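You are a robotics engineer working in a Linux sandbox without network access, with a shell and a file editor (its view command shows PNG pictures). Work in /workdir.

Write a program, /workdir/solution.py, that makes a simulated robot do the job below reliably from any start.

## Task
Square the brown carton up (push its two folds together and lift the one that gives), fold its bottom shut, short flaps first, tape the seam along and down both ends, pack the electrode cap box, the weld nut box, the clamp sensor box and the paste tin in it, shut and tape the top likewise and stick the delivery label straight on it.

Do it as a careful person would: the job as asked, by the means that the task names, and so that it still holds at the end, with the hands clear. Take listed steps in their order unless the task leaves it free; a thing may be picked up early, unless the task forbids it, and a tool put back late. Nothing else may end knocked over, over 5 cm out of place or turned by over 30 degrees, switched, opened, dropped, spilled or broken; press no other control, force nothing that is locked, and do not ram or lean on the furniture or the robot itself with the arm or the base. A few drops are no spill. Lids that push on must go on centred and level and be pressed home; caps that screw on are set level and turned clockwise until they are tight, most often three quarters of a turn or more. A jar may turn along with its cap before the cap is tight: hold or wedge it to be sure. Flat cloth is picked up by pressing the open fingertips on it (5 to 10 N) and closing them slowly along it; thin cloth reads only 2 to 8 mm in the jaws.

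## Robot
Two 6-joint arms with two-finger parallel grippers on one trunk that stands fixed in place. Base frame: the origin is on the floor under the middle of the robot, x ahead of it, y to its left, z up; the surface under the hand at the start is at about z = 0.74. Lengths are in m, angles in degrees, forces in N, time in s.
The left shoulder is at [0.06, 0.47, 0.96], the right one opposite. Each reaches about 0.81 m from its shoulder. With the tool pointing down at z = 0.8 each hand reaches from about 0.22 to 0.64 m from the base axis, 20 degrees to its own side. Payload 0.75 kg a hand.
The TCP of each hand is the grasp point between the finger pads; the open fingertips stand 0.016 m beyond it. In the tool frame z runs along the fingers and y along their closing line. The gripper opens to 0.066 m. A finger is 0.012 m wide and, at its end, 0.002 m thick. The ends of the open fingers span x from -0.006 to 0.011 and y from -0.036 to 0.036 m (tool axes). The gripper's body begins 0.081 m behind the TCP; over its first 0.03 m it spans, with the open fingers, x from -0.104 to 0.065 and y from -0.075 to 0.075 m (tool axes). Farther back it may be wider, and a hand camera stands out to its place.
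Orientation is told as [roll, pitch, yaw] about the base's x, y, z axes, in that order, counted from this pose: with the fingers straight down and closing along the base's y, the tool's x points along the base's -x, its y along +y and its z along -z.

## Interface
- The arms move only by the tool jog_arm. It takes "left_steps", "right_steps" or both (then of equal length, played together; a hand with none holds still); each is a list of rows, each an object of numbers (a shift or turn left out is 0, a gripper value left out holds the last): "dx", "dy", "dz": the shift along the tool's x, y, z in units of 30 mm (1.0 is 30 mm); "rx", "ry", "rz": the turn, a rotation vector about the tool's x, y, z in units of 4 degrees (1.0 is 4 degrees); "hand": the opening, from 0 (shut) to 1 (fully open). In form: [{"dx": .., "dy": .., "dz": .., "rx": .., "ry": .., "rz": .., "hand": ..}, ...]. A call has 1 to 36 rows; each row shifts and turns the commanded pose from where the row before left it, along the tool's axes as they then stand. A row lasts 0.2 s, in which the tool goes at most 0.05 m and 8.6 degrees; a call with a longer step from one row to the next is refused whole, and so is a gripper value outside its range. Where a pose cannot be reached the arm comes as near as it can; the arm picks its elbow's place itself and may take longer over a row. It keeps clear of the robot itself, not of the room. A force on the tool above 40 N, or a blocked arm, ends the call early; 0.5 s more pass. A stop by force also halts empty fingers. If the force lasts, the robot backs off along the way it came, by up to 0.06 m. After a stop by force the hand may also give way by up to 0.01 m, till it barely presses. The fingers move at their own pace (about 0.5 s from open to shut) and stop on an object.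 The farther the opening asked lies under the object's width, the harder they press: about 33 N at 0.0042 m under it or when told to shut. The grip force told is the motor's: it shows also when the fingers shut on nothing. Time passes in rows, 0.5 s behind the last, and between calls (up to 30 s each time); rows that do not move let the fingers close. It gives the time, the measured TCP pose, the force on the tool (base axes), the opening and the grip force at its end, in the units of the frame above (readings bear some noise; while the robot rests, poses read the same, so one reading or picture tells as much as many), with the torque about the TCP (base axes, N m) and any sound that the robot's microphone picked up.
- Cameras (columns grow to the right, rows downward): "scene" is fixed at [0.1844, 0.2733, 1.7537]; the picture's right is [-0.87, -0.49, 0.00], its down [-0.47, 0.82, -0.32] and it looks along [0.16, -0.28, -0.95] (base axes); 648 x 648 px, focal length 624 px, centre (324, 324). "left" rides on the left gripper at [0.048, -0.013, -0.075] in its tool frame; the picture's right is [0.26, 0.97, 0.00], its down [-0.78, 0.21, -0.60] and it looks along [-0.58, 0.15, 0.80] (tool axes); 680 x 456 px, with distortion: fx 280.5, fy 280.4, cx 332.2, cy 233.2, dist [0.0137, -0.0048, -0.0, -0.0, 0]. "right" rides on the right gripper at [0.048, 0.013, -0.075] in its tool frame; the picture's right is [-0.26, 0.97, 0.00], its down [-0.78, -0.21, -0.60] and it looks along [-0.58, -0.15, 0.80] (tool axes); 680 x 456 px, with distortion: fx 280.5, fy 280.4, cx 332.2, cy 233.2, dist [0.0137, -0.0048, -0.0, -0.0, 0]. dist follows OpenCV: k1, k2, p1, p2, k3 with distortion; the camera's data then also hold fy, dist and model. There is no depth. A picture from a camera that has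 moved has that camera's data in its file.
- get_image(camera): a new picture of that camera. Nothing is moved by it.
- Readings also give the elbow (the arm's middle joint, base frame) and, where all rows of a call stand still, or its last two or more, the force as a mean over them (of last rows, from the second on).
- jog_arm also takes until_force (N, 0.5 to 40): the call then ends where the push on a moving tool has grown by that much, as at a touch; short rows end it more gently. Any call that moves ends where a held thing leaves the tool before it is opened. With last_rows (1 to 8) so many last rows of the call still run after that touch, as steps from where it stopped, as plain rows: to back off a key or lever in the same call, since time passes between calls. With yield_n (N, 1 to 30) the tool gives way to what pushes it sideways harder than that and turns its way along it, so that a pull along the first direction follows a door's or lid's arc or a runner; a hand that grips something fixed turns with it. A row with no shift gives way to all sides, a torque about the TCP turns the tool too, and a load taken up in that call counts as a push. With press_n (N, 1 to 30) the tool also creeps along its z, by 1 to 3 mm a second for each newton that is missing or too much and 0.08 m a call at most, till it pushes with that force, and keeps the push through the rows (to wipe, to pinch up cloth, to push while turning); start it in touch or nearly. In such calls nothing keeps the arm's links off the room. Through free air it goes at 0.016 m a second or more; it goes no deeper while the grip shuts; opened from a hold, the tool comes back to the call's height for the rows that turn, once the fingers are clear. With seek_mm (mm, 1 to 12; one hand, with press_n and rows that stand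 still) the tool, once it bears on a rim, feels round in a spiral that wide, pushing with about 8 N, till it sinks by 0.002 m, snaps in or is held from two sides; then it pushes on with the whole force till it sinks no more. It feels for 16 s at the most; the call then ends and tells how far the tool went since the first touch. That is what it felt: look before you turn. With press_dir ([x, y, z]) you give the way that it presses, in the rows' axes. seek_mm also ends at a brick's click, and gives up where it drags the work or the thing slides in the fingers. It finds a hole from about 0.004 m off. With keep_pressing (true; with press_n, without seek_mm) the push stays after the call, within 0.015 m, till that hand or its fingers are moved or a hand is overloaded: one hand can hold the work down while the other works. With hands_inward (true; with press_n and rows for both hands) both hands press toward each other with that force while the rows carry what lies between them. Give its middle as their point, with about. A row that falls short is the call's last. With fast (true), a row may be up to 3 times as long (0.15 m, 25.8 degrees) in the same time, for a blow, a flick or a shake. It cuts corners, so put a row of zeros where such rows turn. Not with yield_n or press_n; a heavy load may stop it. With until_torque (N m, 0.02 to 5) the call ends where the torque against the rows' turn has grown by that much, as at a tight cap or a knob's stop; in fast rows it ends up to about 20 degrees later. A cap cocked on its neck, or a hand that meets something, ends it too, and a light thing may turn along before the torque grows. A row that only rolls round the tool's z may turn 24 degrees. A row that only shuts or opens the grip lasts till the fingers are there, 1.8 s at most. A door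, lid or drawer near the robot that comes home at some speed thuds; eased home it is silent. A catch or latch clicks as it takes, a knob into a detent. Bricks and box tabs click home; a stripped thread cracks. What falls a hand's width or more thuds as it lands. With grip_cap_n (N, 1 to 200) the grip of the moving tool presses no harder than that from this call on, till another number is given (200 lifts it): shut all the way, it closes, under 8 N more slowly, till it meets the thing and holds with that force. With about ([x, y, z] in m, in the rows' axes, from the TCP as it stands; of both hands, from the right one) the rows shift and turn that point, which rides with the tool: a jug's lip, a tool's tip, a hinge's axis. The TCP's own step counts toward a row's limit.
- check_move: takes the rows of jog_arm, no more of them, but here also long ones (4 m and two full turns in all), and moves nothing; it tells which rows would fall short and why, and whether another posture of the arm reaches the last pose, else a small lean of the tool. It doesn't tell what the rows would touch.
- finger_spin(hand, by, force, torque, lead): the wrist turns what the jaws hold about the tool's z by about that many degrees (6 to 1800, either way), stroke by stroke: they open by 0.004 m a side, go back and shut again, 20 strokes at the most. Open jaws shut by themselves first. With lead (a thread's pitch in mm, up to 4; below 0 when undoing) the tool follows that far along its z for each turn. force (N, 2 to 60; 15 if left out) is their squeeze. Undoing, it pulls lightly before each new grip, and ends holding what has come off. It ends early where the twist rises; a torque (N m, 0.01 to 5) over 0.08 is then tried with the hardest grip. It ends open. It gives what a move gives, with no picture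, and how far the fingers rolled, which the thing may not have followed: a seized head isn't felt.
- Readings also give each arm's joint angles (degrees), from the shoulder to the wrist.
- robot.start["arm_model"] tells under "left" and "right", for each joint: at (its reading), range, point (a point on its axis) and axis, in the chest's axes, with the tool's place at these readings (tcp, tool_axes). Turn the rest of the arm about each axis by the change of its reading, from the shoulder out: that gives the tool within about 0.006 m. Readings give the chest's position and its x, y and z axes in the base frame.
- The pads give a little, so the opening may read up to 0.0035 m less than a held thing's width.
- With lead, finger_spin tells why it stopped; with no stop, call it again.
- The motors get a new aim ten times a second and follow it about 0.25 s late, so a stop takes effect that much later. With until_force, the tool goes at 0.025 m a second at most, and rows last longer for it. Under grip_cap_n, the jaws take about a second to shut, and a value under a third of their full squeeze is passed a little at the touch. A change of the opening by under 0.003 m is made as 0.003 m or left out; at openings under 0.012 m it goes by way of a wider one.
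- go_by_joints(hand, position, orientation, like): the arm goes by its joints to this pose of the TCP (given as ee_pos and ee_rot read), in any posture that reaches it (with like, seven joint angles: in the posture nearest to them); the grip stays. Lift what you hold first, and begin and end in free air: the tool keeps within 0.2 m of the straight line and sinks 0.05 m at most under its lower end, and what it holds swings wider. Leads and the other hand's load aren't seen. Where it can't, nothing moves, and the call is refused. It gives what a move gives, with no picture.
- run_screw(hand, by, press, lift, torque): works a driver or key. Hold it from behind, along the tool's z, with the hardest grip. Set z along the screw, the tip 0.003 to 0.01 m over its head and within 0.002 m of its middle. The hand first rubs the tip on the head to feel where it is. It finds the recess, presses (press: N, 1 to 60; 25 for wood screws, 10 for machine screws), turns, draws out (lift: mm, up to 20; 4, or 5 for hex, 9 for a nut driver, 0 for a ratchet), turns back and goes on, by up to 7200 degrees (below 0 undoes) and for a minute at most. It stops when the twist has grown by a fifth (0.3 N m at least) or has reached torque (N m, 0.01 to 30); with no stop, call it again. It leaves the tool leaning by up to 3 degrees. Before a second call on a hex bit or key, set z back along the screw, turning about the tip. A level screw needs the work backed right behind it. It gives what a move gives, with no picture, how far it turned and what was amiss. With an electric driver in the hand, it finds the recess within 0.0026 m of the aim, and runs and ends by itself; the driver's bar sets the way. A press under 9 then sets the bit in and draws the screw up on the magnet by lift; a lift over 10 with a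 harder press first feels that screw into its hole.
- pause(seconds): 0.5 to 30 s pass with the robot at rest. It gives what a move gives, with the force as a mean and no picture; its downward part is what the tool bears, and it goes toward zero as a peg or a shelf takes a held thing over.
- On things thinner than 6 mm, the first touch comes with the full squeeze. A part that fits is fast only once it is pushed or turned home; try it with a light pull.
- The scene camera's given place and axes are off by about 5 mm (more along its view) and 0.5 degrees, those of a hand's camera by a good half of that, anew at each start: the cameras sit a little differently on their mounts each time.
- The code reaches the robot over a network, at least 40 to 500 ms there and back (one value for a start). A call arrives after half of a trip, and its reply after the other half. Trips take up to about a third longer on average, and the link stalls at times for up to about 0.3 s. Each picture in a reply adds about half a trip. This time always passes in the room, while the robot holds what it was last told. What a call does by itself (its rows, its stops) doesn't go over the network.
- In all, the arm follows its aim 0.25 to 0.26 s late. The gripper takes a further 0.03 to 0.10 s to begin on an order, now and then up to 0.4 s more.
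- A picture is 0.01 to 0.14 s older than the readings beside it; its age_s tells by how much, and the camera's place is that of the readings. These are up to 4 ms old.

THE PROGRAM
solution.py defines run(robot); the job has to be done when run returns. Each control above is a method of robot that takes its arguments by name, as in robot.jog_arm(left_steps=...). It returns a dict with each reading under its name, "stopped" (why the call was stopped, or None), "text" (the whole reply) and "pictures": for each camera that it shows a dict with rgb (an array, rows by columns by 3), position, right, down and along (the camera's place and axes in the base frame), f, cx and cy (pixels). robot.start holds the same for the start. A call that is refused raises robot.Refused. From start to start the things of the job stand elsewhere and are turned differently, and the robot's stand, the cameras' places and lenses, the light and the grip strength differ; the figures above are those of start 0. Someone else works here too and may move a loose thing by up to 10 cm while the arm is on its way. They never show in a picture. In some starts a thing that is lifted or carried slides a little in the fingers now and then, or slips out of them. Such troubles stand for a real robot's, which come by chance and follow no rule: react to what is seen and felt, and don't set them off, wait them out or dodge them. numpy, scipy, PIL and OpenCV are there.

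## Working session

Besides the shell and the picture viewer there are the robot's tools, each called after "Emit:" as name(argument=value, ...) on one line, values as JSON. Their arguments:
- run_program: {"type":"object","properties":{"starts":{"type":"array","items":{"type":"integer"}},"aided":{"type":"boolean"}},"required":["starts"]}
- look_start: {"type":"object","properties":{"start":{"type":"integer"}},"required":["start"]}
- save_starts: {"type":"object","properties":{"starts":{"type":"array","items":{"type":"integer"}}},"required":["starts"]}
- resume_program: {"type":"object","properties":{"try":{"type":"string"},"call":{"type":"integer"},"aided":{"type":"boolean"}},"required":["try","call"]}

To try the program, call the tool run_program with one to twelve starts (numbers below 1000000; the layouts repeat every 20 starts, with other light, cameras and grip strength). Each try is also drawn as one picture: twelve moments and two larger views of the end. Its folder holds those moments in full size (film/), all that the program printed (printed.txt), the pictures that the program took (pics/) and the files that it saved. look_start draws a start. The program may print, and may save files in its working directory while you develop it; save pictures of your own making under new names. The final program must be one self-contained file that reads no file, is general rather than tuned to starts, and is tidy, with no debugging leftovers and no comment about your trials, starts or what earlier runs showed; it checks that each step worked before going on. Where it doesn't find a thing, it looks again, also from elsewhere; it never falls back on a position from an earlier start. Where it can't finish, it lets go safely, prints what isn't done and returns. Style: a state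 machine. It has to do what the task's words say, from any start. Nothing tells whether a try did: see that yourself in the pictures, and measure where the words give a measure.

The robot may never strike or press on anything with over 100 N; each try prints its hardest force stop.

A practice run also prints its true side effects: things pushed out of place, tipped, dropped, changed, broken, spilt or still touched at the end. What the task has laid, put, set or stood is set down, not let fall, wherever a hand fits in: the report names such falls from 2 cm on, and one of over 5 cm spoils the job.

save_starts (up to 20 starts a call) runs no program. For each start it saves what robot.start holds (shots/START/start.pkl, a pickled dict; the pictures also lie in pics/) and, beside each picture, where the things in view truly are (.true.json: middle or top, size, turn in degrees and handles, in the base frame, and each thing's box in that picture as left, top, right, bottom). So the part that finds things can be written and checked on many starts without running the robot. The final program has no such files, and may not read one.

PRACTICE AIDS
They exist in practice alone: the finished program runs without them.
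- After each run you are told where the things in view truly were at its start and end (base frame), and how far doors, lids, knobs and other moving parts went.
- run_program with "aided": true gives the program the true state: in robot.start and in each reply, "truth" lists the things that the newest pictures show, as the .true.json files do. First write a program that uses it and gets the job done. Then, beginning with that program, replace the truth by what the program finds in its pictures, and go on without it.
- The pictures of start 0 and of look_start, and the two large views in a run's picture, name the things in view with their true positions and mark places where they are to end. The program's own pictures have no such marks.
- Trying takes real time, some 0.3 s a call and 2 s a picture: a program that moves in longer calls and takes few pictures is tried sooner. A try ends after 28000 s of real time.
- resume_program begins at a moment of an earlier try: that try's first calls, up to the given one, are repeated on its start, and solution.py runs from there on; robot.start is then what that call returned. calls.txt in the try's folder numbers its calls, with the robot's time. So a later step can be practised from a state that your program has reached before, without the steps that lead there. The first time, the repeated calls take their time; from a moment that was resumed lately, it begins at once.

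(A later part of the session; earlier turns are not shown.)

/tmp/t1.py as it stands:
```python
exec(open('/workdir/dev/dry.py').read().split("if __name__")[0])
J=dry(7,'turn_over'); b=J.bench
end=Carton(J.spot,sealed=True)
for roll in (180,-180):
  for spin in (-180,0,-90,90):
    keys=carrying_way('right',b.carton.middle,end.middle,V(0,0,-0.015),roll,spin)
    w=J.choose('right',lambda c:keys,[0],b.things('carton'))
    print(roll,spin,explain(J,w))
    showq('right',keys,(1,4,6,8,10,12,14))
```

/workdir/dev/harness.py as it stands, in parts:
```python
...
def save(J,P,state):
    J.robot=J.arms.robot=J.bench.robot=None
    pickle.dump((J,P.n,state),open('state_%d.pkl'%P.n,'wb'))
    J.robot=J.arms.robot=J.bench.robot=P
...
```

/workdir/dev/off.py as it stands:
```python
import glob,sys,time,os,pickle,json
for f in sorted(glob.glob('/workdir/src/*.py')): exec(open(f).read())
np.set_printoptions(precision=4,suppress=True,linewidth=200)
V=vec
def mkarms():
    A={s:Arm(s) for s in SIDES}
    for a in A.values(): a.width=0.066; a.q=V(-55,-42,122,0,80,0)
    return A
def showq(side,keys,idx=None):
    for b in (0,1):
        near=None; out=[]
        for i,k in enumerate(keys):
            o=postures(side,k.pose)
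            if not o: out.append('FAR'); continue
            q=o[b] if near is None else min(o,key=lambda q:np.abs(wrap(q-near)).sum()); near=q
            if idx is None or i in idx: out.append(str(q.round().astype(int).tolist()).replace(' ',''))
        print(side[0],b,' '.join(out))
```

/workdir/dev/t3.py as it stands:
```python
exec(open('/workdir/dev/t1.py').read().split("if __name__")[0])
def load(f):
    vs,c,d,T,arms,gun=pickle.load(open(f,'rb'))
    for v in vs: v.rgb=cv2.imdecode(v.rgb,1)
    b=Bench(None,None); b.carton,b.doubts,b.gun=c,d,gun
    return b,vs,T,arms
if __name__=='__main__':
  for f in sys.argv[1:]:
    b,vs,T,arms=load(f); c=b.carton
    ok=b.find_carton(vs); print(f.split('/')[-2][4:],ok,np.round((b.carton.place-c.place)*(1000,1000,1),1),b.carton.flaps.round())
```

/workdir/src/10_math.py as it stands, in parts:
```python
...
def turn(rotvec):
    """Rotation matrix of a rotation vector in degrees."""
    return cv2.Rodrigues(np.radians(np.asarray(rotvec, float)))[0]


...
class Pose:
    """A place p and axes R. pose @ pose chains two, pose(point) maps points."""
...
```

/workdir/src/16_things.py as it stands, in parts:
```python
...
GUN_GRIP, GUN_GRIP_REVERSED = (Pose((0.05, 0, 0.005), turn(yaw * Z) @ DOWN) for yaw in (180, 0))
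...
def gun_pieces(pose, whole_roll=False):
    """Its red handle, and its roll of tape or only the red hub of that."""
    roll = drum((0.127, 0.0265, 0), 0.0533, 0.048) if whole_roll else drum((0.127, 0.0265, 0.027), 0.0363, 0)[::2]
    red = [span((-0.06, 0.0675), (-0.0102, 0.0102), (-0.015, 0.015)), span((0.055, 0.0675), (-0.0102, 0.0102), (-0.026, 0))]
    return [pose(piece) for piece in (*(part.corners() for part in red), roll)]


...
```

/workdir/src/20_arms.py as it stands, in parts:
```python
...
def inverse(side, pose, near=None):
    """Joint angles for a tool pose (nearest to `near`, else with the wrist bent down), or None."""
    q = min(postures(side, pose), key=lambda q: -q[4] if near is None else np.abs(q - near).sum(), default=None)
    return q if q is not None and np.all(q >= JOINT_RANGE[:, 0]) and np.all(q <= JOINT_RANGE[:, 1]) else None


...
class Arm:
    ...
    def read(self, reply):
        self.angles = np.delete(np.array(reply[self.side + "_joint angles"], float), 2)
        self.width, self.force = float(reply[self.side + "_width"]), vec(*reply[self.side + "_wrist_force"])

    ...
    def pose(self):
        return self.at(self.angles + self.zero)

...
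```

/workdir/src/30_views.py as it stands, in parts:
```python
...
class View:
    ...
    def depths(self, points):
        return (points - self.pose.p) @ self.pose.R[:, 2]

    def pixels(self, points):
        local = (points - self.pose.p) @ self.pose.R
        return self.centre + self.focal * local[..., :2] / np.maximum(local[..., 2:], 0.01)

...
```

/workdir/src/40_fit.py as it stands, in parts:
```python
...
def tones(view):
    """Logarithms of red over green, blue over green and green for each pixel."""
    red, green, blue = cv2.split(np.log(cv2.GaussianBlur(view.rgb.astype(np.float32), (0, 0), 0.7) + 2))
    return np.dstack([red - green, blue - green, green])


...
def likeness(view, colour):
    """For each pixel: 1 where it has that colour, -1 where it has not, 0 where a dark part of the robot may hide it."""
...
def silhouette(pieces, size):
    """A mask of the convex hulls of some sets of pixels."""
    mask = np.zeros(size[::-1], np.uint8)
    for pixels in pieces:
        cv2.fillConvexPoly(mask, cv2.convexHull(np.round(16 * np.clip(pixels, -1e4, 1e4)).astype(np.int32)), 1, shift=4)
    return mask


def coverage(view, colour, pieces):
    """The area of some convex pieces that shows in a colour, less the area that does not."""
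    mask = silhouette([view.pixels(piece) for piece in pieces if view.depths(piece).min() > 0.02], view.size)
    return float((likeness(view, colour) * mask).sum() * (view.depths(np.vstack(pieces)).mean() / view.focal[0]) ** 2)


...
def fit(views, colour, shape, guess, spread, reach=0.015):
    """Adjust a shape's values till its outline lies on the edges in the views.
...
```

```bash
cd /workdir; cat src/16_things.py; sed -n 60,151p src/15_solids.py; cat dev/harness.py dev/x2.py; cat dev/lg.sh
```

```text
# ---------------------------------------------------------------- the other things' shapes

class Item:
    """A thing to pack. `pose` is that of its middle, with x along its length; None once it is packed."""

    def __init__(self, name, colour, size, slot):
        self.name, self.colour, self.size, self.slot = name, colour, vec(*size), vec(*slot)
        self.round = size[0] == size[1]
        self.pose, self.failed_grips = None, []

    def __str__(self):
        return self.name

    def resting(self, place):
        return level((*place[:2], TABLE + self.size[2] / 2), place[2])

    def solid(self, pose=None):
        return Solid(pose or self.pose, self.size)

    def grips(self, tilts):
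        """Poses of the tool, in the item's axes, that take it across its width."""
        point = (max(self.size[2] - 0.01, 0.024) - self.size[2] / 2) * Z
        return [Pose(point, turn(spin * Z) @ turn(pitch * Y) @ turn(roll * X) @ DOWN)
                for pitch, roll in tilts for spin in range(0, 360, 30 if self.round else 180)]

    def label(self, place):
        """The white label on its top."""
        top = self.resting(place) + Z * self.size[2] / 2
        return [drum(top.p, 0.0265, 0)[::2] if self.round else Solid(top, self.size * (0.9, 0.735, 0)).corners()]


def packing_list():
    """The items, each with its corner of the carton as signs of x and y."""
    return [Item("electrode cap box", "orange", (0.088, 0.04, 0.028), (1, -1)),
            Item("weld nut box", "green", (0.07, 0.048, 0.038), (1, 1)),
            Item("clamp sensor box", "blue", (0.095, 0.045, 0.034), (-1, 1)),
            Item("paste tin", "yellow", (0.056, 0.056, 0.037), (-1, -1))]


# The tape gun's axes: x from the middle of its handle to its head, z up as it lies on its side.
GUN_PARTS = [span((-0.06, 0.08), (-0.014, 0.014), (-0.018, 0.018)), span((0.17, 0.246), (-0.045, 0.0), (-0.028, 0.028)),
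             *(Solid(level((0.127, 0.026, 0), angle), (0.1, 0.041, 0.052)) for angle in (0, 45, 90, 135))]
GUN_MASS, GUN_CENTRE, GUN_DROOPS = 0.4, vec(0.113, 0.01, 0), (22, 43)
ROLLER, ROLLER_RADIUS = vec(0.233, -0.0314, 0), 0.012
GUN_GRIP, GUN_GRIP_REVERSED = (Pose((0.05, 0, 0.005), turn(yaw * Z) @ DOWN) for yaw in (180, 0))


def gun_resting(place):
    return level((*place[:2], TABLE + 0.029), place[2])


def gun_pieces(pose, whole_roll=False):
    """Its red handle, and its roll of tape or only the red hub of that."""
    roll = drum((0.127, 0.0265, 0), 0.0533, 0.048) if whole_roll else drum((0.127, 0.0265, 0.027), 0.0363, 0)[::2]
    red = [span((-0.06, 0.0675), (-0.0102, 0.0102), (-0.015, 0.015)), span((0.055, 0.0675), (-0.0102, 0.0102), (-0.026, 0))]
    return [pose(piece) for piece in (*(part.corners() for part in red), roll)]


# The label's axes: x along it, from the end that hangs over the feeder's edge.
LABEL_SIZE, FEEDER_HEIGHT = vec(0.114, 0.076, 0), 0.075
LABEL_PINCH = vec(-0.04, 0, 0)
FEEDER = span((-0.035, 0.087), (-0.061, 0.061), (-FEEDER_HEIGHT, 0))


def label_resting(place):
    return level((*place[:2], TABLE + FEEDER_HEIGHT), place[2])


LEAFLET_WIDTH, LEAFLET_HEIGHT, LEAFLET_LEAN = 0.42, 0.306, 30.0
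BACK_WALL = span((0.76, 0.9), (-1, 1), (TABLE, 1.6))
FINGER_SKIN = np.array([(x * (1 + 22 * back), y * (0.003 + 0.38 * back), 0.016 - back)
                        for back in np.linspace(0, 0.09, 8) for x in (-0.006, 0.009) for y in (0, 1)])
FOREARM_PART = span((-0.032, 0.032), (-0.036, 0.036), (-0.33, 0))
FOREARM_SKIN = FOREARM_PART.skin(0.04)
FURNITURE = [span((-0.5, 1.2), (-1.2, 1.2), (0.5, TABLE)), span((-0.5, 0.173), (-0.7, 0.7), (0.5, 0.843))]


def hand_skin(width):
    finger = FINGER_SKIN + Y * width / 2
    return np.vstack([WRIST_SKIN, finger, finger * (1, -1, 1)])


def hand_solids(width):
    return WRIST_PARTS + [span((-0.012, 0.016), (-width / 2 - 0.014, width / 2 + 0.014), (-0.025, 0.016)),
                          span((-0.018, 0.026), (-width / 2 - 0.034, width / 2 + 0.034), (-0.081, -0.025))]


# ---------------------------------------------------------------- the carton's shape

LENGTH, WIDTH, HEIGHT, CARD = 0.24, 0.17, 0.101, 0.004
FLAT = 2.5
WALLS = ("front", "right", "back", "left")
HINGE = {"front": 0.0505, "back": 0.0505, "left": 0.047, "right": 0.047}
FLAP = {"front": 0.087, "back": 0.087, "left": 0.086, "right": 0.086}
HALF_LENGTH, HALF_WIDTH, HALF_HEIGHT = LENGTH / 2 + CARD, WIDTH / 2 + CARD, HEIGHT / 2 + CARD / 2


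class Carton:
    """The carton on the table. In its own axes x runs across it, y along it and z through its two ends.

    `place` is (x, y, yaw) of its middle. Lying, its +z end faces the robot. `spread` is the angle between
    the front and the left wall: 0 when flat, 90 when square. `flaps` holds the angles of the flaps at the
    +z end, 0 when open and 90 when shut; `sealed` tells whether the other end is shut.
    """

    def __init__(self, place, lying=False, spread=90.0, sealed=False, flaps=(0, 0, 0, 0)):
        self.place, self.lying, self.spread, self.sealed = np.array(place, float), lying, spread, sealed
        self.flaps = np.array(flaps, float)
        rise = CARD + WIDTH / 2 * sind(spread) if lying else HALF_HEIGHT if sealed else HINGE["front"] + FLAP["front"]
        self.middle = level((*place[:2], TABLE + rise), place[2])
        self.pose = self.middle @ Pose(R=turn(-90 * lying * Y))

    def changed(self, **changes):
        return Carton(**{name: changes.get(name, getattr(self, name)) for name in ("place", "lying", "spread", "sealed", "flaps")})

    def fold(self, name):
        """A fold between two walls, named by the wall that follows it."""
        across = WIDTH / 2 * vec(sind(self.spread), -cosd(self.spread), 0)
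        x, y = {"front": (-1, 1), "right": (-1, -1), "back": (1, -1), "left": (1, 1)}[name]
        return x * across + y * LENGTH / 2 * Y

    def wall(self, name):
        """The middle of a wall; x points out of the carton."""
        start, end = self.fold(name), self.fold(WALLS[(WALLS.index(name) + 1) % 4])
        R = axes_zy(Z, end - start)
        return self.pose @ Pose((start + end) / 2 + R[:, 0] * CARD / 2, R)

    def underside(self):
        """The level pose of the wall on which it lies."""
        return Pose((*self.wall("front").p[:2], TABLE), self.middle.R)

    def opened(self, underside, spread):
        """The carton as it would lie on that underside."""
        return self.changed(place=(*underside(0, -WIDTH / 2 * cosd(spread), 0)[:2], place_of(underside)[2]), spread=spread)

    def flap(self, end, name, angle=None):
        """The middle of a flap's crease; x points out of its outer face and z toward its free edge."""
        if angle is None:
            angle = self.flaps[WALLS.index(name)] if end > 0 else 90 * self.sealed
        return self.wall(name) @ Pose(R=np.diag([1.0, end, end])) @ Pose(HINGE[name] * Z, turn(-angle * Y))

    def label_place(self):
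        """Where the label is to be: on the near long flap, along the seam."""
        return self.pose @ level((-0.041, 0, HALF_HEIGHT), -90)

    def is_flat(self):
        return bool(self.spread < 6)

    def short_flaps_in(self):
        return min(self.flaps[1], self.flaps[3]) > 68

    def solids(self):
        panels = []
        for name in WALLS:
            long = name in ("front", "back")
            panels.append(Solid(self.wall(name), (CARD, LENGTH if long else WIDTH, HEIGHT)))
            panels += [Solid(self.flap(end, name) @ Pose(FLAP[name] / 2 * Z), (CARD, LENGTH if long else WIDTH - 0.006, FLAP[name]))
                       for end in (1, -1)]
        return panels

    def pieces(self):
        return [panel.corners() for panel in self.solids()]


# ======== development harness
import sys
TRACE={}; OUT=sys.stdout
import pickle, sys, types, traceback, time, glob, os
np.set_printoptions(precision=3, suppress=True, linewidth=200)
def mm(v): return str(np.round(np.asarray(v)*1000).astype(int).tolist()).replace(' ','')
def dg(v): return str(np.round(np.asarray(v)).astype(int).tolist()).replace(' ','')
def pl(p): return '(%d,%d,%.1f)'%(round(p[0]*1000),round(p[1]*1000),p[2])
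class Proxy:
    def __init__(s, robot): s.r=robot; s.n=0; s.t=0; s.Refused=robot.Refused; s.start=robot.start; s.truth={}; s.last=None; s.pics=0
    def __getattr__(s, name):
        f=getattr(s.r,name)
        def call(**k):
            s.n+=1
            r=f(**k); s.last=r if 'left_wrist_force' in r else s.last; s.t=r.get('time',s.t)
            if name=='get_image': s.pics+=1
            for t in r.get('truth') or []: s.truth[t['name']]=t
            if r.get('stopped'): print('   STOP #%d t%d'%(s.n,s.t),r['stopped'],'F',dg(r['left_wrist_force']),dg(r['right_wrist_force']))
            for l in r['text'].split('\n'):
                if 'heard' in l or 'short' in l or 'left the' in l or 'slid' in l: print('   NOTE #%d t%d'%(s.n,s.t),l[:200])
            return r
        return call
def true_carton(T):
    try:
        w=[np.array(T[n]['centre']) for n in ('brown carton','brown carton back wall','brown carton left wall')]
    except KeyError: return '?'
    c=(w[0]+w[1])/2; d=w[2]-c
    s='%s z%d'%(pl([c[0],c[1],heading(d)-90]),c[2]*1000)
    s+=' sp%s'%T['brown carton left wall'].get('now')
    for e in ('bottom','top'):
        a=[T.get('brown carton %s %s flap'%(n,e),{}).get('now') or 0 for n in WALLS]
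        if max(np.abs(a))>2: s+=' %s%s'%(e[0],dg(a))
    return s.replace(', ',',')
def hook(J,P):
    b=J.bench
    def wrapf(name,show):
        f=getattr(Bench,name)
        def g(self,*a):
            if name in ('find_carton','find_grip','find_gun') and len(a[0])<5:
                vs=[copy.copy(v) for v in a[0]]
                for v in vs: v.maps={}; v.rgb=cv2.imencode('.png',v.rgb)[1]
                pickle.dump((vs,self.carton,self.doubts,dict(P.truth),{n:(self.arms[n].pose,self.arms[n].solids()) for n in SIDES},self.gun),open('%s_%d.pkl'%(name[5:],P.n),'wb'))
            r=f(self,*a)
            try: print('   #%d t%d %s %s %s'%(P.n,P.t,name[5:],'ok' if r else 'NO',show(r,*a)))
            except Exception as e: print('   log',name,repr(e))
            return r
        setattr(Bench,name,g)
    def tr(n):
        t=P.truth.get(n)
        return '' if not t else '| %s %s'%(mm(t['centre']),t.get('yaw'))
    def sc(r,*a):
        c=b.carton; return '%s sp%.0f %s'%(pl(c.place),c.spread,dg(c.flaps))+(' | '+true_carton(P.truth) if P.truth else '')
    wrapf('find_carton',sc); wrapf('find_flat_carton',sc)
    wrapf('find_item',lambda r,it,v:'%s %s %s'%(it.name[:5],pl(place_of(it.pose)),tr(it.name)))
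    wrapf('find_gun',lambda r,v:'%s %s'%(pl(place_of(b.gun)),str(P.truth.get('red tape gun',{}).get('handles',''))[:150]))
    wrapf('find_label',lambda r,v:'%s %s'%(pl(place_of(b.label)),tr('delivery label')))
    wrapf('find_grip',lambda r,v,g:'%s %s'%(mm((g.inverse()@r).p),rotvec((g.inverse()@r).R).round(1)))
    en=Hands.enter
    def enter(self,*ways):
        print('   #%d enter'%P.n,*['%s %.1f %s'%(w.side[0],w.merit,short(w.choice)) for w in ways]); en(self,*ways)
    Hands.enter=enter
def trace(J,P,every=1,cams=('scene',)):
    fo=Arms.follow
    def follow(self,**tr):
        n=len(next(iter(tr.values())))
        for i in range(0,n,every):
            fo(self,**{s:k[i:i+every] for s,k in tr.items()}); snap(J,*cams)
            print('     #%d k%d'%(P.n,min(i+every,n)-1),*['%s%s e%s F%s w%.1f'%(s[0],mm(self[s].pose.p),mm(self[s].pose.p-self[s].goal.p),dg(P.last[s+'_wrist_force']),self[s].width*1000) for s in tr],true_carton(P.truth))
    Arms.follow=follow
    return lambda: setattr(Arms,'follow',fo)
def short(c):
    if isinstance(c,Pose): return 'P'+mm(c.p)+dg(to_euler(c.R))
    if isinstance(c,(tuple,list)): return '('+','.join(map(short,c))+')'
    return '%.3g'%c if isinstance(c,(float,int,np.number)) else str(c)
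def register():
    m=types.ModuleType('sol'); m.__dict__.update(globals()); sys.modules['sol']=m
    for v in list(globals().values()):
        if isinstance(v,type) and v.__module__==Pose.__module__ and v is not Pose: v.__module__='sol'
    Pose.__module__='sol'
def save(J,P,state):
    J.robot=J.arms.robot=J.bench.robot=None
    pickle.dump((J,P.n,state),open('state_%d.pkl'%P.n,'wb'))
    J.robot=J.arms.robot=J.bench.robot=P
def snap(J,*cams):
    for c in cams or ('scene',): J.bench.robot.get_image(camera=c)
def run(robot):
    sys.stdout=open('log.txt','w',buffering=1)
    register(); P=Proxy(robot); state='survey'
    if RESUME:
        J,P.n,state=pickle.load(open('/workdir/runs/%s/state_%d.pkl'%RESUME[:2],'rb'))
        J.robot=J.arms.robot=J.bench.robot=P; J.arms.note(robot.start)
        for k,v in Job(P).__dict__.items(): J.__dict__.setdefault(k,v)
        J.arms.__dict__.setdefault('sounds',Counter())
        for s in SIDES: J.arms[s].__dict__.setdefault('adrift',False)
        if len(RESUME)>2: state=RESUME[2]
    else: J=Job(P); J.robot=P
    hook(J,P); step=Job.step; t0=time.process_time()
    def stepped(self,state):
        print('#%d t%d cpu%d pic%d == %s'%(P.n,P.t,time.process_time()-t0,P.pics,state)); save(self,P,state)
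        if state in UNTIL and (not RESUME or P.n>RESUME[1]): raise SystemExit
        undo=trace(self,P,*TRACE[state]) if state in TRACE else lambda:0
        try:
            r=step(self,state); undo(); return r
        except (Failed,robot.Refused) as e:
            print('   FAILED #%d'%P.n,e,[f.name for f in traceback.extract_tb(e.__traceback__)][2:])
            if not RECOVER: snap(self,'scene','left','right'); print(true_carton(P.truth)); raise SystemExit
            raise
    Job.step=stepped
    try: J.run(state)
    except SystemExit: pass
    except Exception: traceback.print_exc(file=sys.stdout)
    print('end #%d t%d cpu%d'%(P.n,P.t,time.process_time()-t0)); sys.stdout=OUT
def _tr(name):
    f=getattr(Hands,name)
    def g(self,*w):
        f(self,*w)
        if sys._getframe(1).f_code.co_name in ('square','carry','fold_short','fold_long','roll','tape','lay_label','hold_shut'):
            snap(self); print('    #%d %s'%(self.robot.n,name[0]),true_carton(self.robot.truth),dg(self.arms.left.force),dg(self.arms.right.force))
    setattr(Hands,name,g)
_tr('follow'); _tr('shift')
#!/bin/bash
# lg.sh run : failures of each start
for d in /workdir/runs/$1_start*; do echo "--- ${d##*_}"; awk '/== /{st=$NF; c=$1} /FAILED|STOP|NOTE|Traceback|Error|^not done|^done|^[a-z_]+: |slant|letting/{ if ($0 ~ /NOTE/ && $0 ~ /rip|click/ && $0 !~ /thud|short|left the/) next; if ($0 ~ /^[a-z_]+: / && last ~ /FAILED/) {last=$0; next}; print st, substr($0,1,'${2:-150}'); last=$0 }' $d/log.txt | head -${3:-8}; done
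```

```bash
cd /workdir; cat dev/t1.py | head -30; ls runs/112_start*/grip_*.pkl | wc -l; grep -h " grip " runs/112_start*/log.txt | head -70
```

```text
exec(open('/workdir/dev/off.py').read())
from PIL import Image
import types
m=types.ModuleType('sol'); m.__dict__.update(globals()); sys.modules['sol']=m
def loadview(J,f):
    cam=f[:-4].split('_')[-1]
    j=json.load(open(f[:-4]+'.json')); j['rgb']=np.array(Image.open(f).convert('RGB'))
    v=View(cam,j)
    if cam in SIDES: v.angles=min(postures(cam,v.told@CAMERA_ON_TOOL[cam].inverse()),key=lambda q:-q[4])
    v.correct(J.bench.errors[cam]); v.table=J.bench.tones[cam]
    return v
if __name__=='__main__':
    d='/workdir/runs/094_start12/'
    J,n,st=pickle.load(open(d+'state_85.pkl','rb'))
    vs=[loadview(J,d+'pics/'+f) for f in ('115_scene.png','117_right.png','116_left.png')]
    J.arms.left.angles=vs[2].angles
    g=J.arms.left.load.grip
    for sub_ in (vs[:2],vs[:1],vs[1:2],vs):
        J.bench.find_label_grip(sub_,g)
    g2=Pose(LABEL_PINCH+(0.004,0,0),turn(18*Z))@Pose(-LABEL_PINCH)@g
    r=J.bench.find_label_grip(vs[:2],g2); print(r.gap(g))
    c=J.bench.carton
    pl=level((*c.wall('back').p[:2], c.wall('back').p[2]+CARD/2), c.place[2]-90)
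    vs=[loadview(J,d+'pics/'+f) for f in ('185_scene.png','186_right.png')]
    r=J.bench.find_stuck_label(vs,pl); print(place_of(pl),place_of(r))
81
   #202 t438 grip ok [-6,0,1] [-1.  26.3 -1.7]
   #232 t500 grip ok [-7,1,0] [-0.9 27.8 -1.7]
   #262 t561 grip ok [-12,0,-13] [-1.7 30.4 -1.8]
   #292 t623 grip ok [-5,1,-3] [-0.9 21.8 -1.3]
   #322 t684 grip ok [-5,1,-3] [-1.1 26.2 -1.5]
   #253 t550 grip ok [-1,0,-1] [-0.1  2.   0.1]
   #257 t556 grip ok [2,-1,0] [-0.4  2.9  0.8]
   #579 t1210 grip ok [-3,0,-1] [-0.1  4.7  0. ]
   #583 t1216 grip ok [0,-2,0] [-0.3  5.4  0.5]
   #212 t539 grip ok [-6,-1,0] [-0.1 28.9 -1.1]
   #217 t545 grip ok [-4,1,-2] [ 0.2 10.8 -1.2]
   #220 t548 grip ok [-5,1,-4] [-0.3  8.1 -1.3]
   #223 t551 grip ok [-4,1,-4] [-0.1  3.9 -1.3]
   #228 t559 grip ok [-4,-1,-2] [ 1.8  2.8 -0.9]
   #491 t1225 grip ok [-11,-1,5] [-0.  46.3 -0.3]
   #496 t1231 grip ok [-9,0,1] [ 0.4 17.7 -1.1]
   #499 t1234 grip ok [-9,1,1] [ 0.1  5.1 -1.4]
   #501 t1234 grip ok [-9,1,1] [ 0.1  5.1 -1.4]
   #506 t1243 grip ok [-9,-2,1] [ 1.2  4.9 -0.4]
   #329 t707 grip ok [-6,0,-2] [-0.8 19.  -1.2]
   #334 t711 grip ok [-9,1,-2] [-0.7 23.2 -1.2]
   #337 t713 grip ok [2,2,-3] [-0.2  4.2 -1. ]
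   #339 t713 grip ok [2,1,-3] [-0.4  4.2 -1.1]
   #344 t720 grip ok [-5,-3,1] [ 1.1  3.1 -1.1]
   #190 t407 grip ok [2,0,1] [-0.5  0.9 -1.2]
   #194 t413 grip ok [0,-1,1] [ 0.  -0.2  0.4]
   #195 t443 grip ok [-8,0,0] [ 0.2 28.1 -0.8]
   #200 t448 grip ok [-9,0,3] [-0.2  9.7  1.5]
   #228 t505 grip ok [-8,1,-3] [-0.1 33.5 -1.1]
   #233 t509 grip ok [-7,0,2] [-0.2  9.8  1.3]
   #236 t510 grip ok [-8,1,1] [-0.7 10.   2.4]
   #239 t512 grip ok [-7,-1,0] [-0.7  4.   2.1]
   #244 t519 grip ok [-7,-2,2] [-0.   1.4 -0.3]
   #563 t1198 grip ok [-6,1,3] [ 0.5 42.2 -1. ]
   #568 t1203 grip ok [-10,0,5] [ 0.3 16.2 -1.8]
   #571 t1205 grip ok [-7,-1,2] [-1.   4.9  2.2]
   #573 t1205 grip ok [-7,-1,3] [-0.8  4.5  2.1]
   #578 t1212 grip ok [-8,-2,3] [ 1.1  2.5 -0.1]
```

```bash
cd /workdir; cat > dev/t9.py <<'EOF'
import sys,glob
exec(open('/workdir/dev/t3.py').read().split("if __name__=='__main__':\n  for")[0])
import types as ty
def setup(f):
    b,vs,T,arms=load(f)
    b.arms=ty.SimpleNamespace(right=ty.SimpleNamespace(pose=arms['right'][0]))
    return b,vs,T
def details(b,views,grip=GUN_GRIP):
    def shifted(values): return grip @ Pose(values[:3], turn(values[3:]))
    def pieces(values): return gun_pieces(b.arms.right.pose @ shifted(values).inverse(), True)
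    found = [fit(views, "gun", pieces, (0, 0, 0, 0, droop, 0), (0.005, 0.002, 0.003, 1, 5, 1.5), 0.02) for droop in (0, 14, 28, 42)]
    values, shares = max(found, key=lambda option: sum(coverage(view, "gun", pieces(option[0])) for view in views))
    def area(view,ps):
        mask = silhouette([view.pixels(piece) for piece in ps if view.depths(piece).min() > 0.02], view.size)
        return float((likeness(view,'gun')*mask).sum()/max(mask.sum(),1))
    return values,shares,[area(v,pieces(values)) for v in views],pieces(values)
if __name__=='__main__':
  for f in sys.argv[1:]:
    b,vs,T=setup(f)
    v,s,a,_=details(b,vs)
    print(f.split('runs/')[-1][4:-4],np.round(v[:3]*1000),np.round(v[3:],1),np.round(s,2),np.round(a,2),'' if s.max()>0.6 else 'NO',flush=True)
EOF
time python dev/t9.py $(ls runs/112_start{0,9,11,16,18,2,6}/grip_*.pkl) 2>&1 | head -80
```

```text
start0/grip_193 [0. 0. 0.] [ 0. 42.  0.] [0.   0.13] [0.  0.5] NO
start0/grip_218 [0. 0. 0.] [ 0. 42.  0.] [0.   0.14] [0.   0.49] NO
start0/grip_243 [0. 0. 0.] [ 0. 42.  0.] [0.   0.15] [0.   0.52] NO
start0/grip_268 [0. 0. 0.] [ 0. 42.  0.] [0.   0.16] [0.   0.47] NO
start0/grip_293 [0. 0. 0.] [ 0. 42.  0.] [0.   0.15] [0.   0.49] NO
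start0/grip_318 [0. 0. 0.] [ 0. 42.  0.] [0.   0.19] [0.   0.49] NO
start11/grip_177 [-4.  1. -2.] [-0.6 36.6 -0.5] [0.09 0.57] [-0.08  0.59] NO
start11/grip_202 [-6.  0.  1.] [-1.  26.3 -1.7] [0.58 0.61] [0.61 0.69] 
start11/grip_207 [-15.   1.  -0.] [-0.4 23.2 -0.8] [0.5  0.56] [0.02 0.6 ] NO
start11/grip_232 [-7.  1. -0.] [-0.9 27.8 -1.7] [0.61 0.62] [0.66 0.67] 
start11/grip_237 [-17.   1.   0.] [-0.4 23.1 -0.3] [0.41 0.51] [0.   0.59] NO
start11/grip_262 [-12.  -0. -13.] [-1.7 30.4 -1.8] [0.64 0.74] [0.74 0.69] 
start11/grip_267 [0. 0. 0.] [ 0. 28.  0.] [0.23 0.27] [0.22 0.4 ] NO
start11/grip_292 [-5.  1. -3.] [-0.9 21.8 -1.3] [0.57 0.66] [0.43 0.61] 
start11/grip_297 [-4.  1. -4.] [-0.7  8.3 -1.5] [0.52 0.51] [0.22 0.79] NO
start11/grip_322 [-5.  1. -3.] [-1.1 26.2 -1.5] [0.04 0.64] [0.47 0.67] 
start11/grip_327 [-16.   1.  -1.] [-0.4 25.3 -0.4] [0.47 0.51] [-0.08  0.59] NO
start16/grip_204 [0. 0. 0.] [ 0. 42.  0.] [0.   0.12] [0.   0.53] NO
start16/grip_229 [0. 0. 0.] [ 0. 42.  0.] [0.   0.14] [0.   0.47] NO
start16/grip_254 [0. 0. 0.] [ 0. 42.  0.] [0.   0.12] [0.   0.48] NO
start16/grip_279 [0. 0. 0.] [ 0. 42.  0.] [0.   0.13] [0.   0.48] NO
start16/grip_304 [0. 0. 0.] [ 0. 42.  0.] [0.   0.12] [0.   0.48] NO
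start16/grip_329 [0. 0. 0.] [ 0. 42.  0.] [0.   0.14] [0.   0.47] NO
start18/grip_190 [3. 2. 4.] [-0.5 10.1 -1.1] [0.32 0.55] [0.38 0.76] NO
start18/grip_215 [3. 2. 3.] [-1.   9.1 -0.3] [0.3  0.58] [0.39 0.78] NO
start18/grip_240 [2. 2. 4.] [-1.  11.5 -0.5] [0.08 0.55] [0.36 0.75] NO
start18/grip_265 [4. 2. 4.] [-0.9 12.2 -0.7] [0.04 0.54] [0.36 0.75] NO
start18/grip_290 [2. 2. 4.] [-0.9 11.3 -0.5] [0.18 0.56] [0.37 0.75] NO
start18/grip_315 [2. 2. 4.] [-0.9 11.3 -0.5] [0.14 0.54] [0.38 0.76] NO
start2/grip_190 [2. 0. 1.] [-0.5  0.9 -1.2] [0.83 0.46] [0.45 0.32] 
start2/grip_194 [ 0. -1.  1.] [ 0.  -0.2  0.4] [0.62 0.44 0.79] [0.39 0.01 0.81] 
start2/grip_462 [8. 3. 6.] [-0.8 13.9  0.6] [0.2  0.53] [0.29 0.73] NO
start6/grip_195 [-8.  0.  0.] [ 0.2 28.1 -0.8] [0.37 0.66] [0.6  0.66] 
start6/grip_200 [-9.  0.  3.] [-0.2  9.7  1.5] [0.76 0.53] [0.47 0.43] 
start6/grip_203 [-9.  0.  2.] [-0.7 15.9  4. ] [0.  0.6] [0.53 0.62] NO
start6/grip_228 [-8.  1. -3.] [-0.1 33.5 -1.1] [0.   0.68] [0.2  0.67] 
start6/grip_233 [-7. -0.  2.] [-0.2  9.8  1.3] [0.8  0.52] [0.44 0.74] 
start6/grip_236 [-8.  1.  1.] [-0.7 10.   2.4] [1.   0.63] [0.71 0.78] 
start6/grip_239 [-7. -1. -0.] [-0.7  4.   2.1] [0.94 0.62] [0.71 0.68] 
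start6/grip_244 [-7. -2.  2.] [-0.   1.4 -0.3] [0.31 0.49 0.84] [ 0.41 -0.01  0.83] 
start6/grip_513 [-6.  0.  0.] [ 0.2 27.6 -1.4] [0.31 0.6 ] [0.47 0.65] NO
start6/grip_538 [-5.  0.  0.] [ 0.3 26.7 -1.3] [0.38 0.59] [0.49 0.64] NO
start6/grip_563 [-6.  1.  3.] [ 0.5 42.2 -1. ] [0.52 0.67] [0.15 0.68] 
start6/grip_568 [-10.   0.   5.] [ 0.3 16.2 -1.8] [0.58 0.79] [0.39 0.74] 
start6/grip_571 [-7. -1.  2.] [-1.   4.9  2.2] [0.8 0.6] [0.46 0.68] 
start6/grip_573 [-7. -1.  3.] [-0.8  4.5  2.1] [0.92 0.59] [0.46 0.66] 
start6/grip_578 [-8. -2.  3.] [ 1.1  2.5 -0.1] [0.71 0.49 0.85] [ 0.59 -0.01  0.84] 
start9/grip_210 [-1.  0.  5.] [ 0.1 38.5  0.1] [0.43 0.3 ] [-0.29  0.62] NO
start9/grip_235 [-1.  0.  3.] [ 0.1 16.2  0.3] [0.43 0.32] [0.34 0.72] NO
start9/grip_260 [0. 1. 3.] [-0.5 14.9 -0.9] [0.6  0.42] [0.34 0.76] NO
start9/grip_285 [0. 0. 0.] [ 0. 42.  0.] [0.36 0.3 ] [-0.4   0.61] NO
start9/grip_310 [0. 0. 0.] [ 0. 42.  0.] [0.34 0.28] [-0.39  0.63] NO
start9/grip_335 [-2. -0.  1.] [-0.1 12.9 -0.3] [0.58 0.49] [0.38 0.76] NO
real	0m11.017s
user	0m10.754s
sys	0m0.449s
```

```bash
cd /workdir; cat > dev/t10.py <<'EOF'
exec(open('/workdir/dev/t9.py').read().split("if __name__=='__main__':\n  for")[0])
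rows=[]
for f in sys.argv[1:]:
    b,vs,T=setup('/workdir/runs/'+f+'.pkl')
    v,s,a,ps=details(b,vs)
    view=vs[-1]
    im=view.rgb.copy()
    for p in ps:
        cv2.polylines(im,[cv2.convexHull(view.pixels(p).astype(np.int32))],True,(0,255,0),1)
    like=np.clip((likeness(view,'gun')+1)*127,0,255).astype(np.uint8)
    rows.append(np.hstack([im,np.dstack([like]*3)]))
    print(f,view.table)
M=np.vstack(rows); M=cv2.resize(M,None,fx=0.75,fy=0.75,interpolation=cv2.INTER_AREA)
Image.fromarray(M).save('/workdir/v/a.png')
EOF
python dev/t10.py 112_start0/grip_193 112_start9/grip_210 112_start11/grip_207 112_start18/grip_190
```

```text
112_start0/grip_193 [ 0.0849 -0.1843  5.1132]
112_start9/grip_210 [ 0.1076 -0.1494  5.0759]
112_start11/grip_207 [ 0.0861 -0.1551  5.2201]
112_start18/grip_190 [ 0.0431 -0.1296  5.046 ]
```

View /workdir/v/a.png

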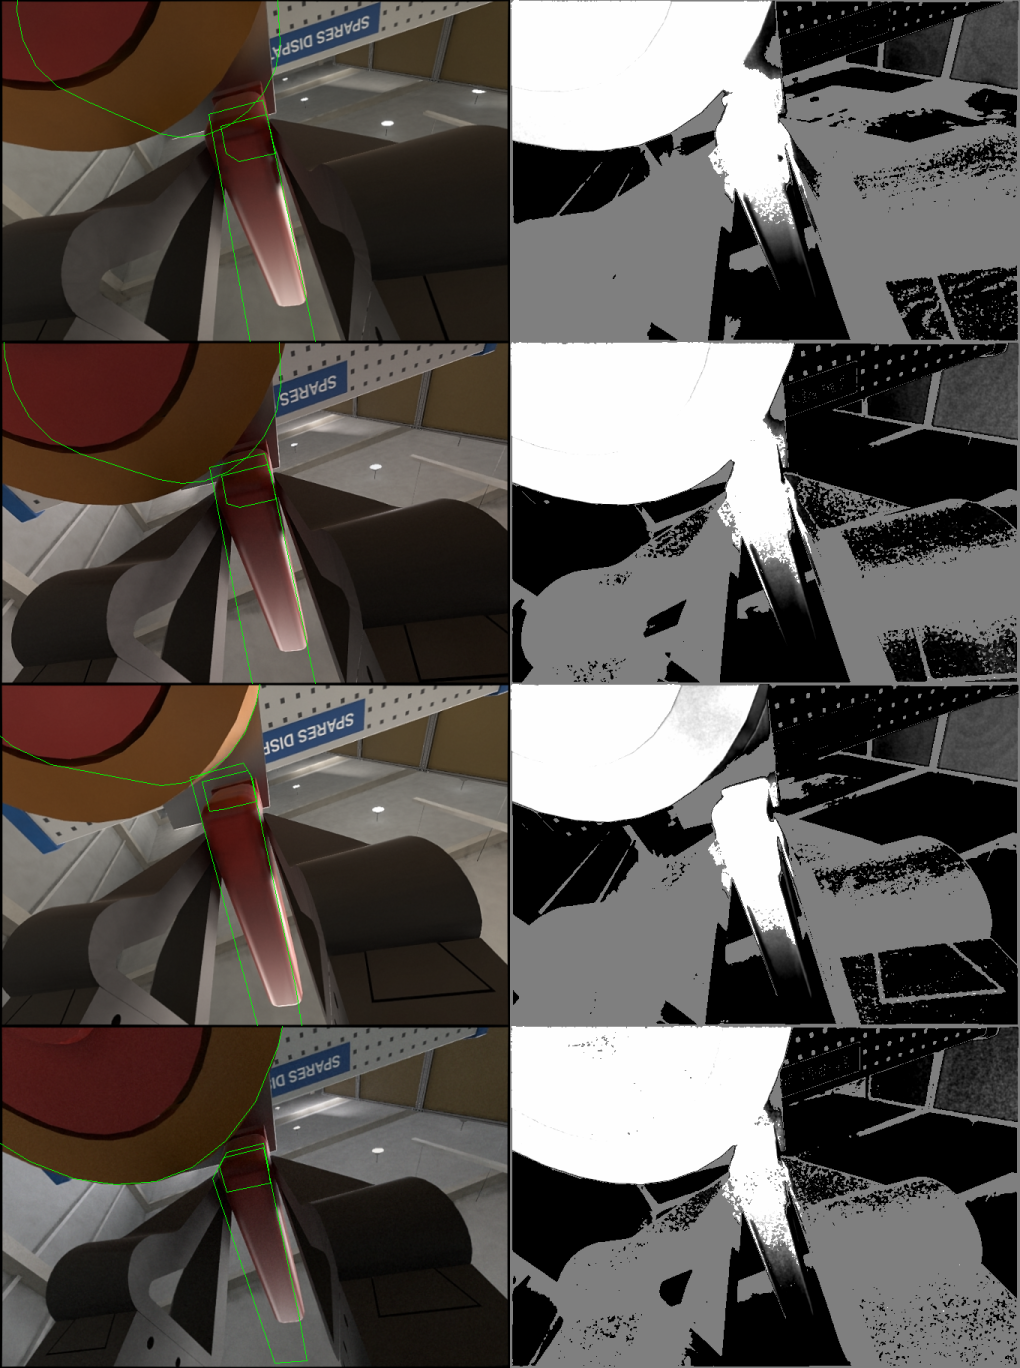

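```bash
cd /workdir; cat > dev/t11.py <<'EOF'
exec(open('/workdir/dev/t9.py').read().split("if __name__=='__main__':\n  for")[0])
rows=[]
for f in sys.argv[1:]:
    b,vs,T=setup('/workdir/runs/'+f+'.pkl')
    view=vs[-1]
    t=tones(view)-view.table
    print(f)
    for (c,r) in [(345,220),(358,280),(370,330),(378,365),(384,390),(310,400),(390,430),(250,330),(480,400),(500,140),(300,380),(430,330)]:
        x=t[r-2:r+3,c-2:c+3].mean((0,1)); print('   ',(c,r),np.round(x,2),round(x[0]+0.8*x[1],2),end='')
    print()
    m=t[...,0]+0.8*t[...,1]
    rows.append(np.hstack([view.rgb,np.dstack([np.clip(m*800,0,255).astype(np.uint8)]*3)]))
M=np.vstack(rows); M=cv2.resize(M,None,fx=0.6,fy=0.6,interpolation=cv2.INTER_AREA)
Image.fromarray(M).save('/workdir/v/a.png')
EOF
python dev/t11.py 112_start0/grip_193 112_start18/grip_190 112_start16/grip_204 112_start12/$(basename $(ls runs/112_start12/grip_* | head -2 | tail -1) .pkl)
```

```text
112_start0/grip_193
    (345, 220) [ 0.77  0.06 -1.61] 0.83    (358, 280) [ 0.47  0.1  -1.06] 0.54    (370, 330) [ 0.27  0.11 -0.58] 0.37    (378, 365) [ 0.14  0.12 -0.2 ] 0.23    (384, 390) [0.08 0.13 0.  ] 0.18    (310, 400) [-0.06  0.1  -0.54] 0.02    (390, 430) [-0.04  0.09 -0.54] 0.03    (250, 330) [ 0.04 -0.04 -2.1 ] 0.01    (480, 400) [-0.02  0.11 -1.12] 0.07    (500, 140) [-0.05  0.08 -0.68] 0.01    (300, 380) [-0.05  0.09 -0.56] 0.02    (430, 330) [ 0.16 -0.1  -2.32] 0.08
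112_start18/grip_190
    (345, 220) [ 0.8   0.05 -1.83] 0.84    (358, 280) [ 0.46  0.11 -1.31] 0.55    (370, 330) [ 0.27  0.12 -0.77] 0.36    (378, 365) [ 0.14  0.11 -0.39] 0.23    (384, 390) [ 0.08  0.12 -0.16] 0.18    (310, 400) [-0.05  0.12 -0.42] 0.05    (390, 430) [-0.06  0.1  -0.45] 0.02    (250, 330) [ 0.02  0.   -2.17] 0.02    (480, 400) [ 0.17 -0.13 -2.12] 0.07    (500, 140) [-0.04  0.13 -0.37] 0.06    (300, 380) [-0.04  0.12 -0.36] 0.06    (430, 330) [ 0.19 -0.15 -2.59] 0.07
112_start16/grip_204
    (345, 220) [ 0.78  0.09 -1.88] 0.85    (358, 280) [ 0.38  0.13 -1.14] 0.49    (370, 330) [ 0.22  0.12 -0.64] 0.32    (378, 365) [ 0.11  0.12 -0.24] 0.21    (384, 390) [ 0.06  0.13 -0.02] 0.16    (310, 400) [-0.07  0.1  -0.65] 0.01    (390, 430) [-0.06  0.1  -0.64] 0.02    (250, 330) [ 0.04  0.02 -2.17] 0.06    (480, 400) [ 0.08 -0.09 -1.9 ] 0.01    (500, 140) [-0.06  0.09 -0.66] 0.01    (300, 380) [-0.07  0.11 -0.64] 0.02    (430, 330) [ 0.09 -0.09 -2.42] 0.02
112_start12/grip_203
    (345, 220) [ 0.86  0.06 -1.88] 0.91    (358, 280) [ 0.44  0.12 -1.28] 0.53    (370, 330) [ 0.27  0.13 -0.73] 0.38    (378, 365) [ 0.17  0.13 -0.36] 0.27    (384, 390) [ 0.08  0.13 -0.11] 0.19    (310, 400) [-0.07  0.12 -0.35] 0.03    (390, 430) [-0.06  0.12 -0.37] 0.04    (250, 330) [ 0.07 -0.02 -2.24] 0.05    (480, 400) [ 0.01  0.07 -1.51] 0.06    (500, 140) [-0.07  0.12 -0.37] 0.03    (300, 380) [-0.06  0.12 -0.39] 0.03    (430, 330) [ 0.17 -0.21 -2.61] -0.0
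```

View /workdir/v/a.png

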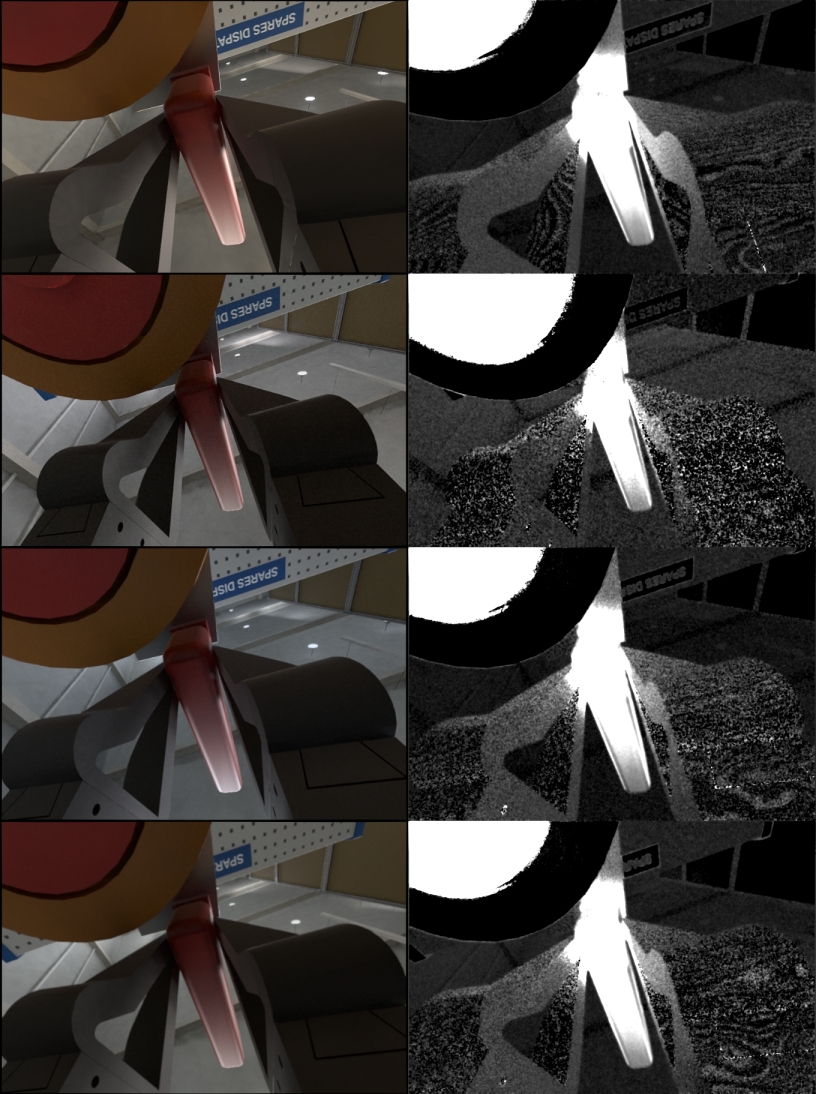

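```bash
cd /workdir; cat > /tmp/a.py <<'EOF'
exec(open('/workdir/dev/t9.py').read().split("if __name__=='__main__':\n  for")[0])
for f in ('112_start0/grip_193','112_start12/grip_203'):
    b,vs,T=setup('/workdir/runs/'+f+'.pkl')
    for k in T:
        if 'gun' in k or 'tape' in k: print(k,T[k])
    g=b.arms.right.pose@GUN_GRIP.inverse(); print(g.p,g.R[:,0])
EOF
python /tmp/a.py; ls runs/*/grip_*.pkl | wc -l; ls runs/*/grip_*.pkl | cut -d/ -f2 | cut -d_ -f1 | uniq -c
```

```text
red tape gun {'name': 'red tape gun', 'centre': [0.405, -0.451, 1.113], 'size': [0.307, 0.125, 0.058], 'yaw': -172.0, 'tilt': 89, 'foot_top_z': [0.959, 1.267], 'handles': [[0.402, -0.434, 1.207]]}
[ 0.4067 -0.4344  1.2053] [-0.0124  0.0033 -0.9999]
red tape gun {'name': 'red tape gun', 'centre': [0.429, -0.439, 1.113], 'size': [0.307, 0.125, 0.058], 'yaw': 15.0, 'tilt': 91, 'foot_top_z': [0.959, 1.267], 'handles': [[0.422, -0.423, 1.207]]}
[ 0.4205 -0.4215  1.2049] [-0.0168  0.0045 -0.9998]
249
      1 079
      1 080
      1 082
      1 086
      1 089
      1 091
      3 095
     14 099
     35 102
      8 103
      8 104
     32 105
      8 106
      8 107
      8 108
      8 109
     22 110
      8 111
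     81 112
```

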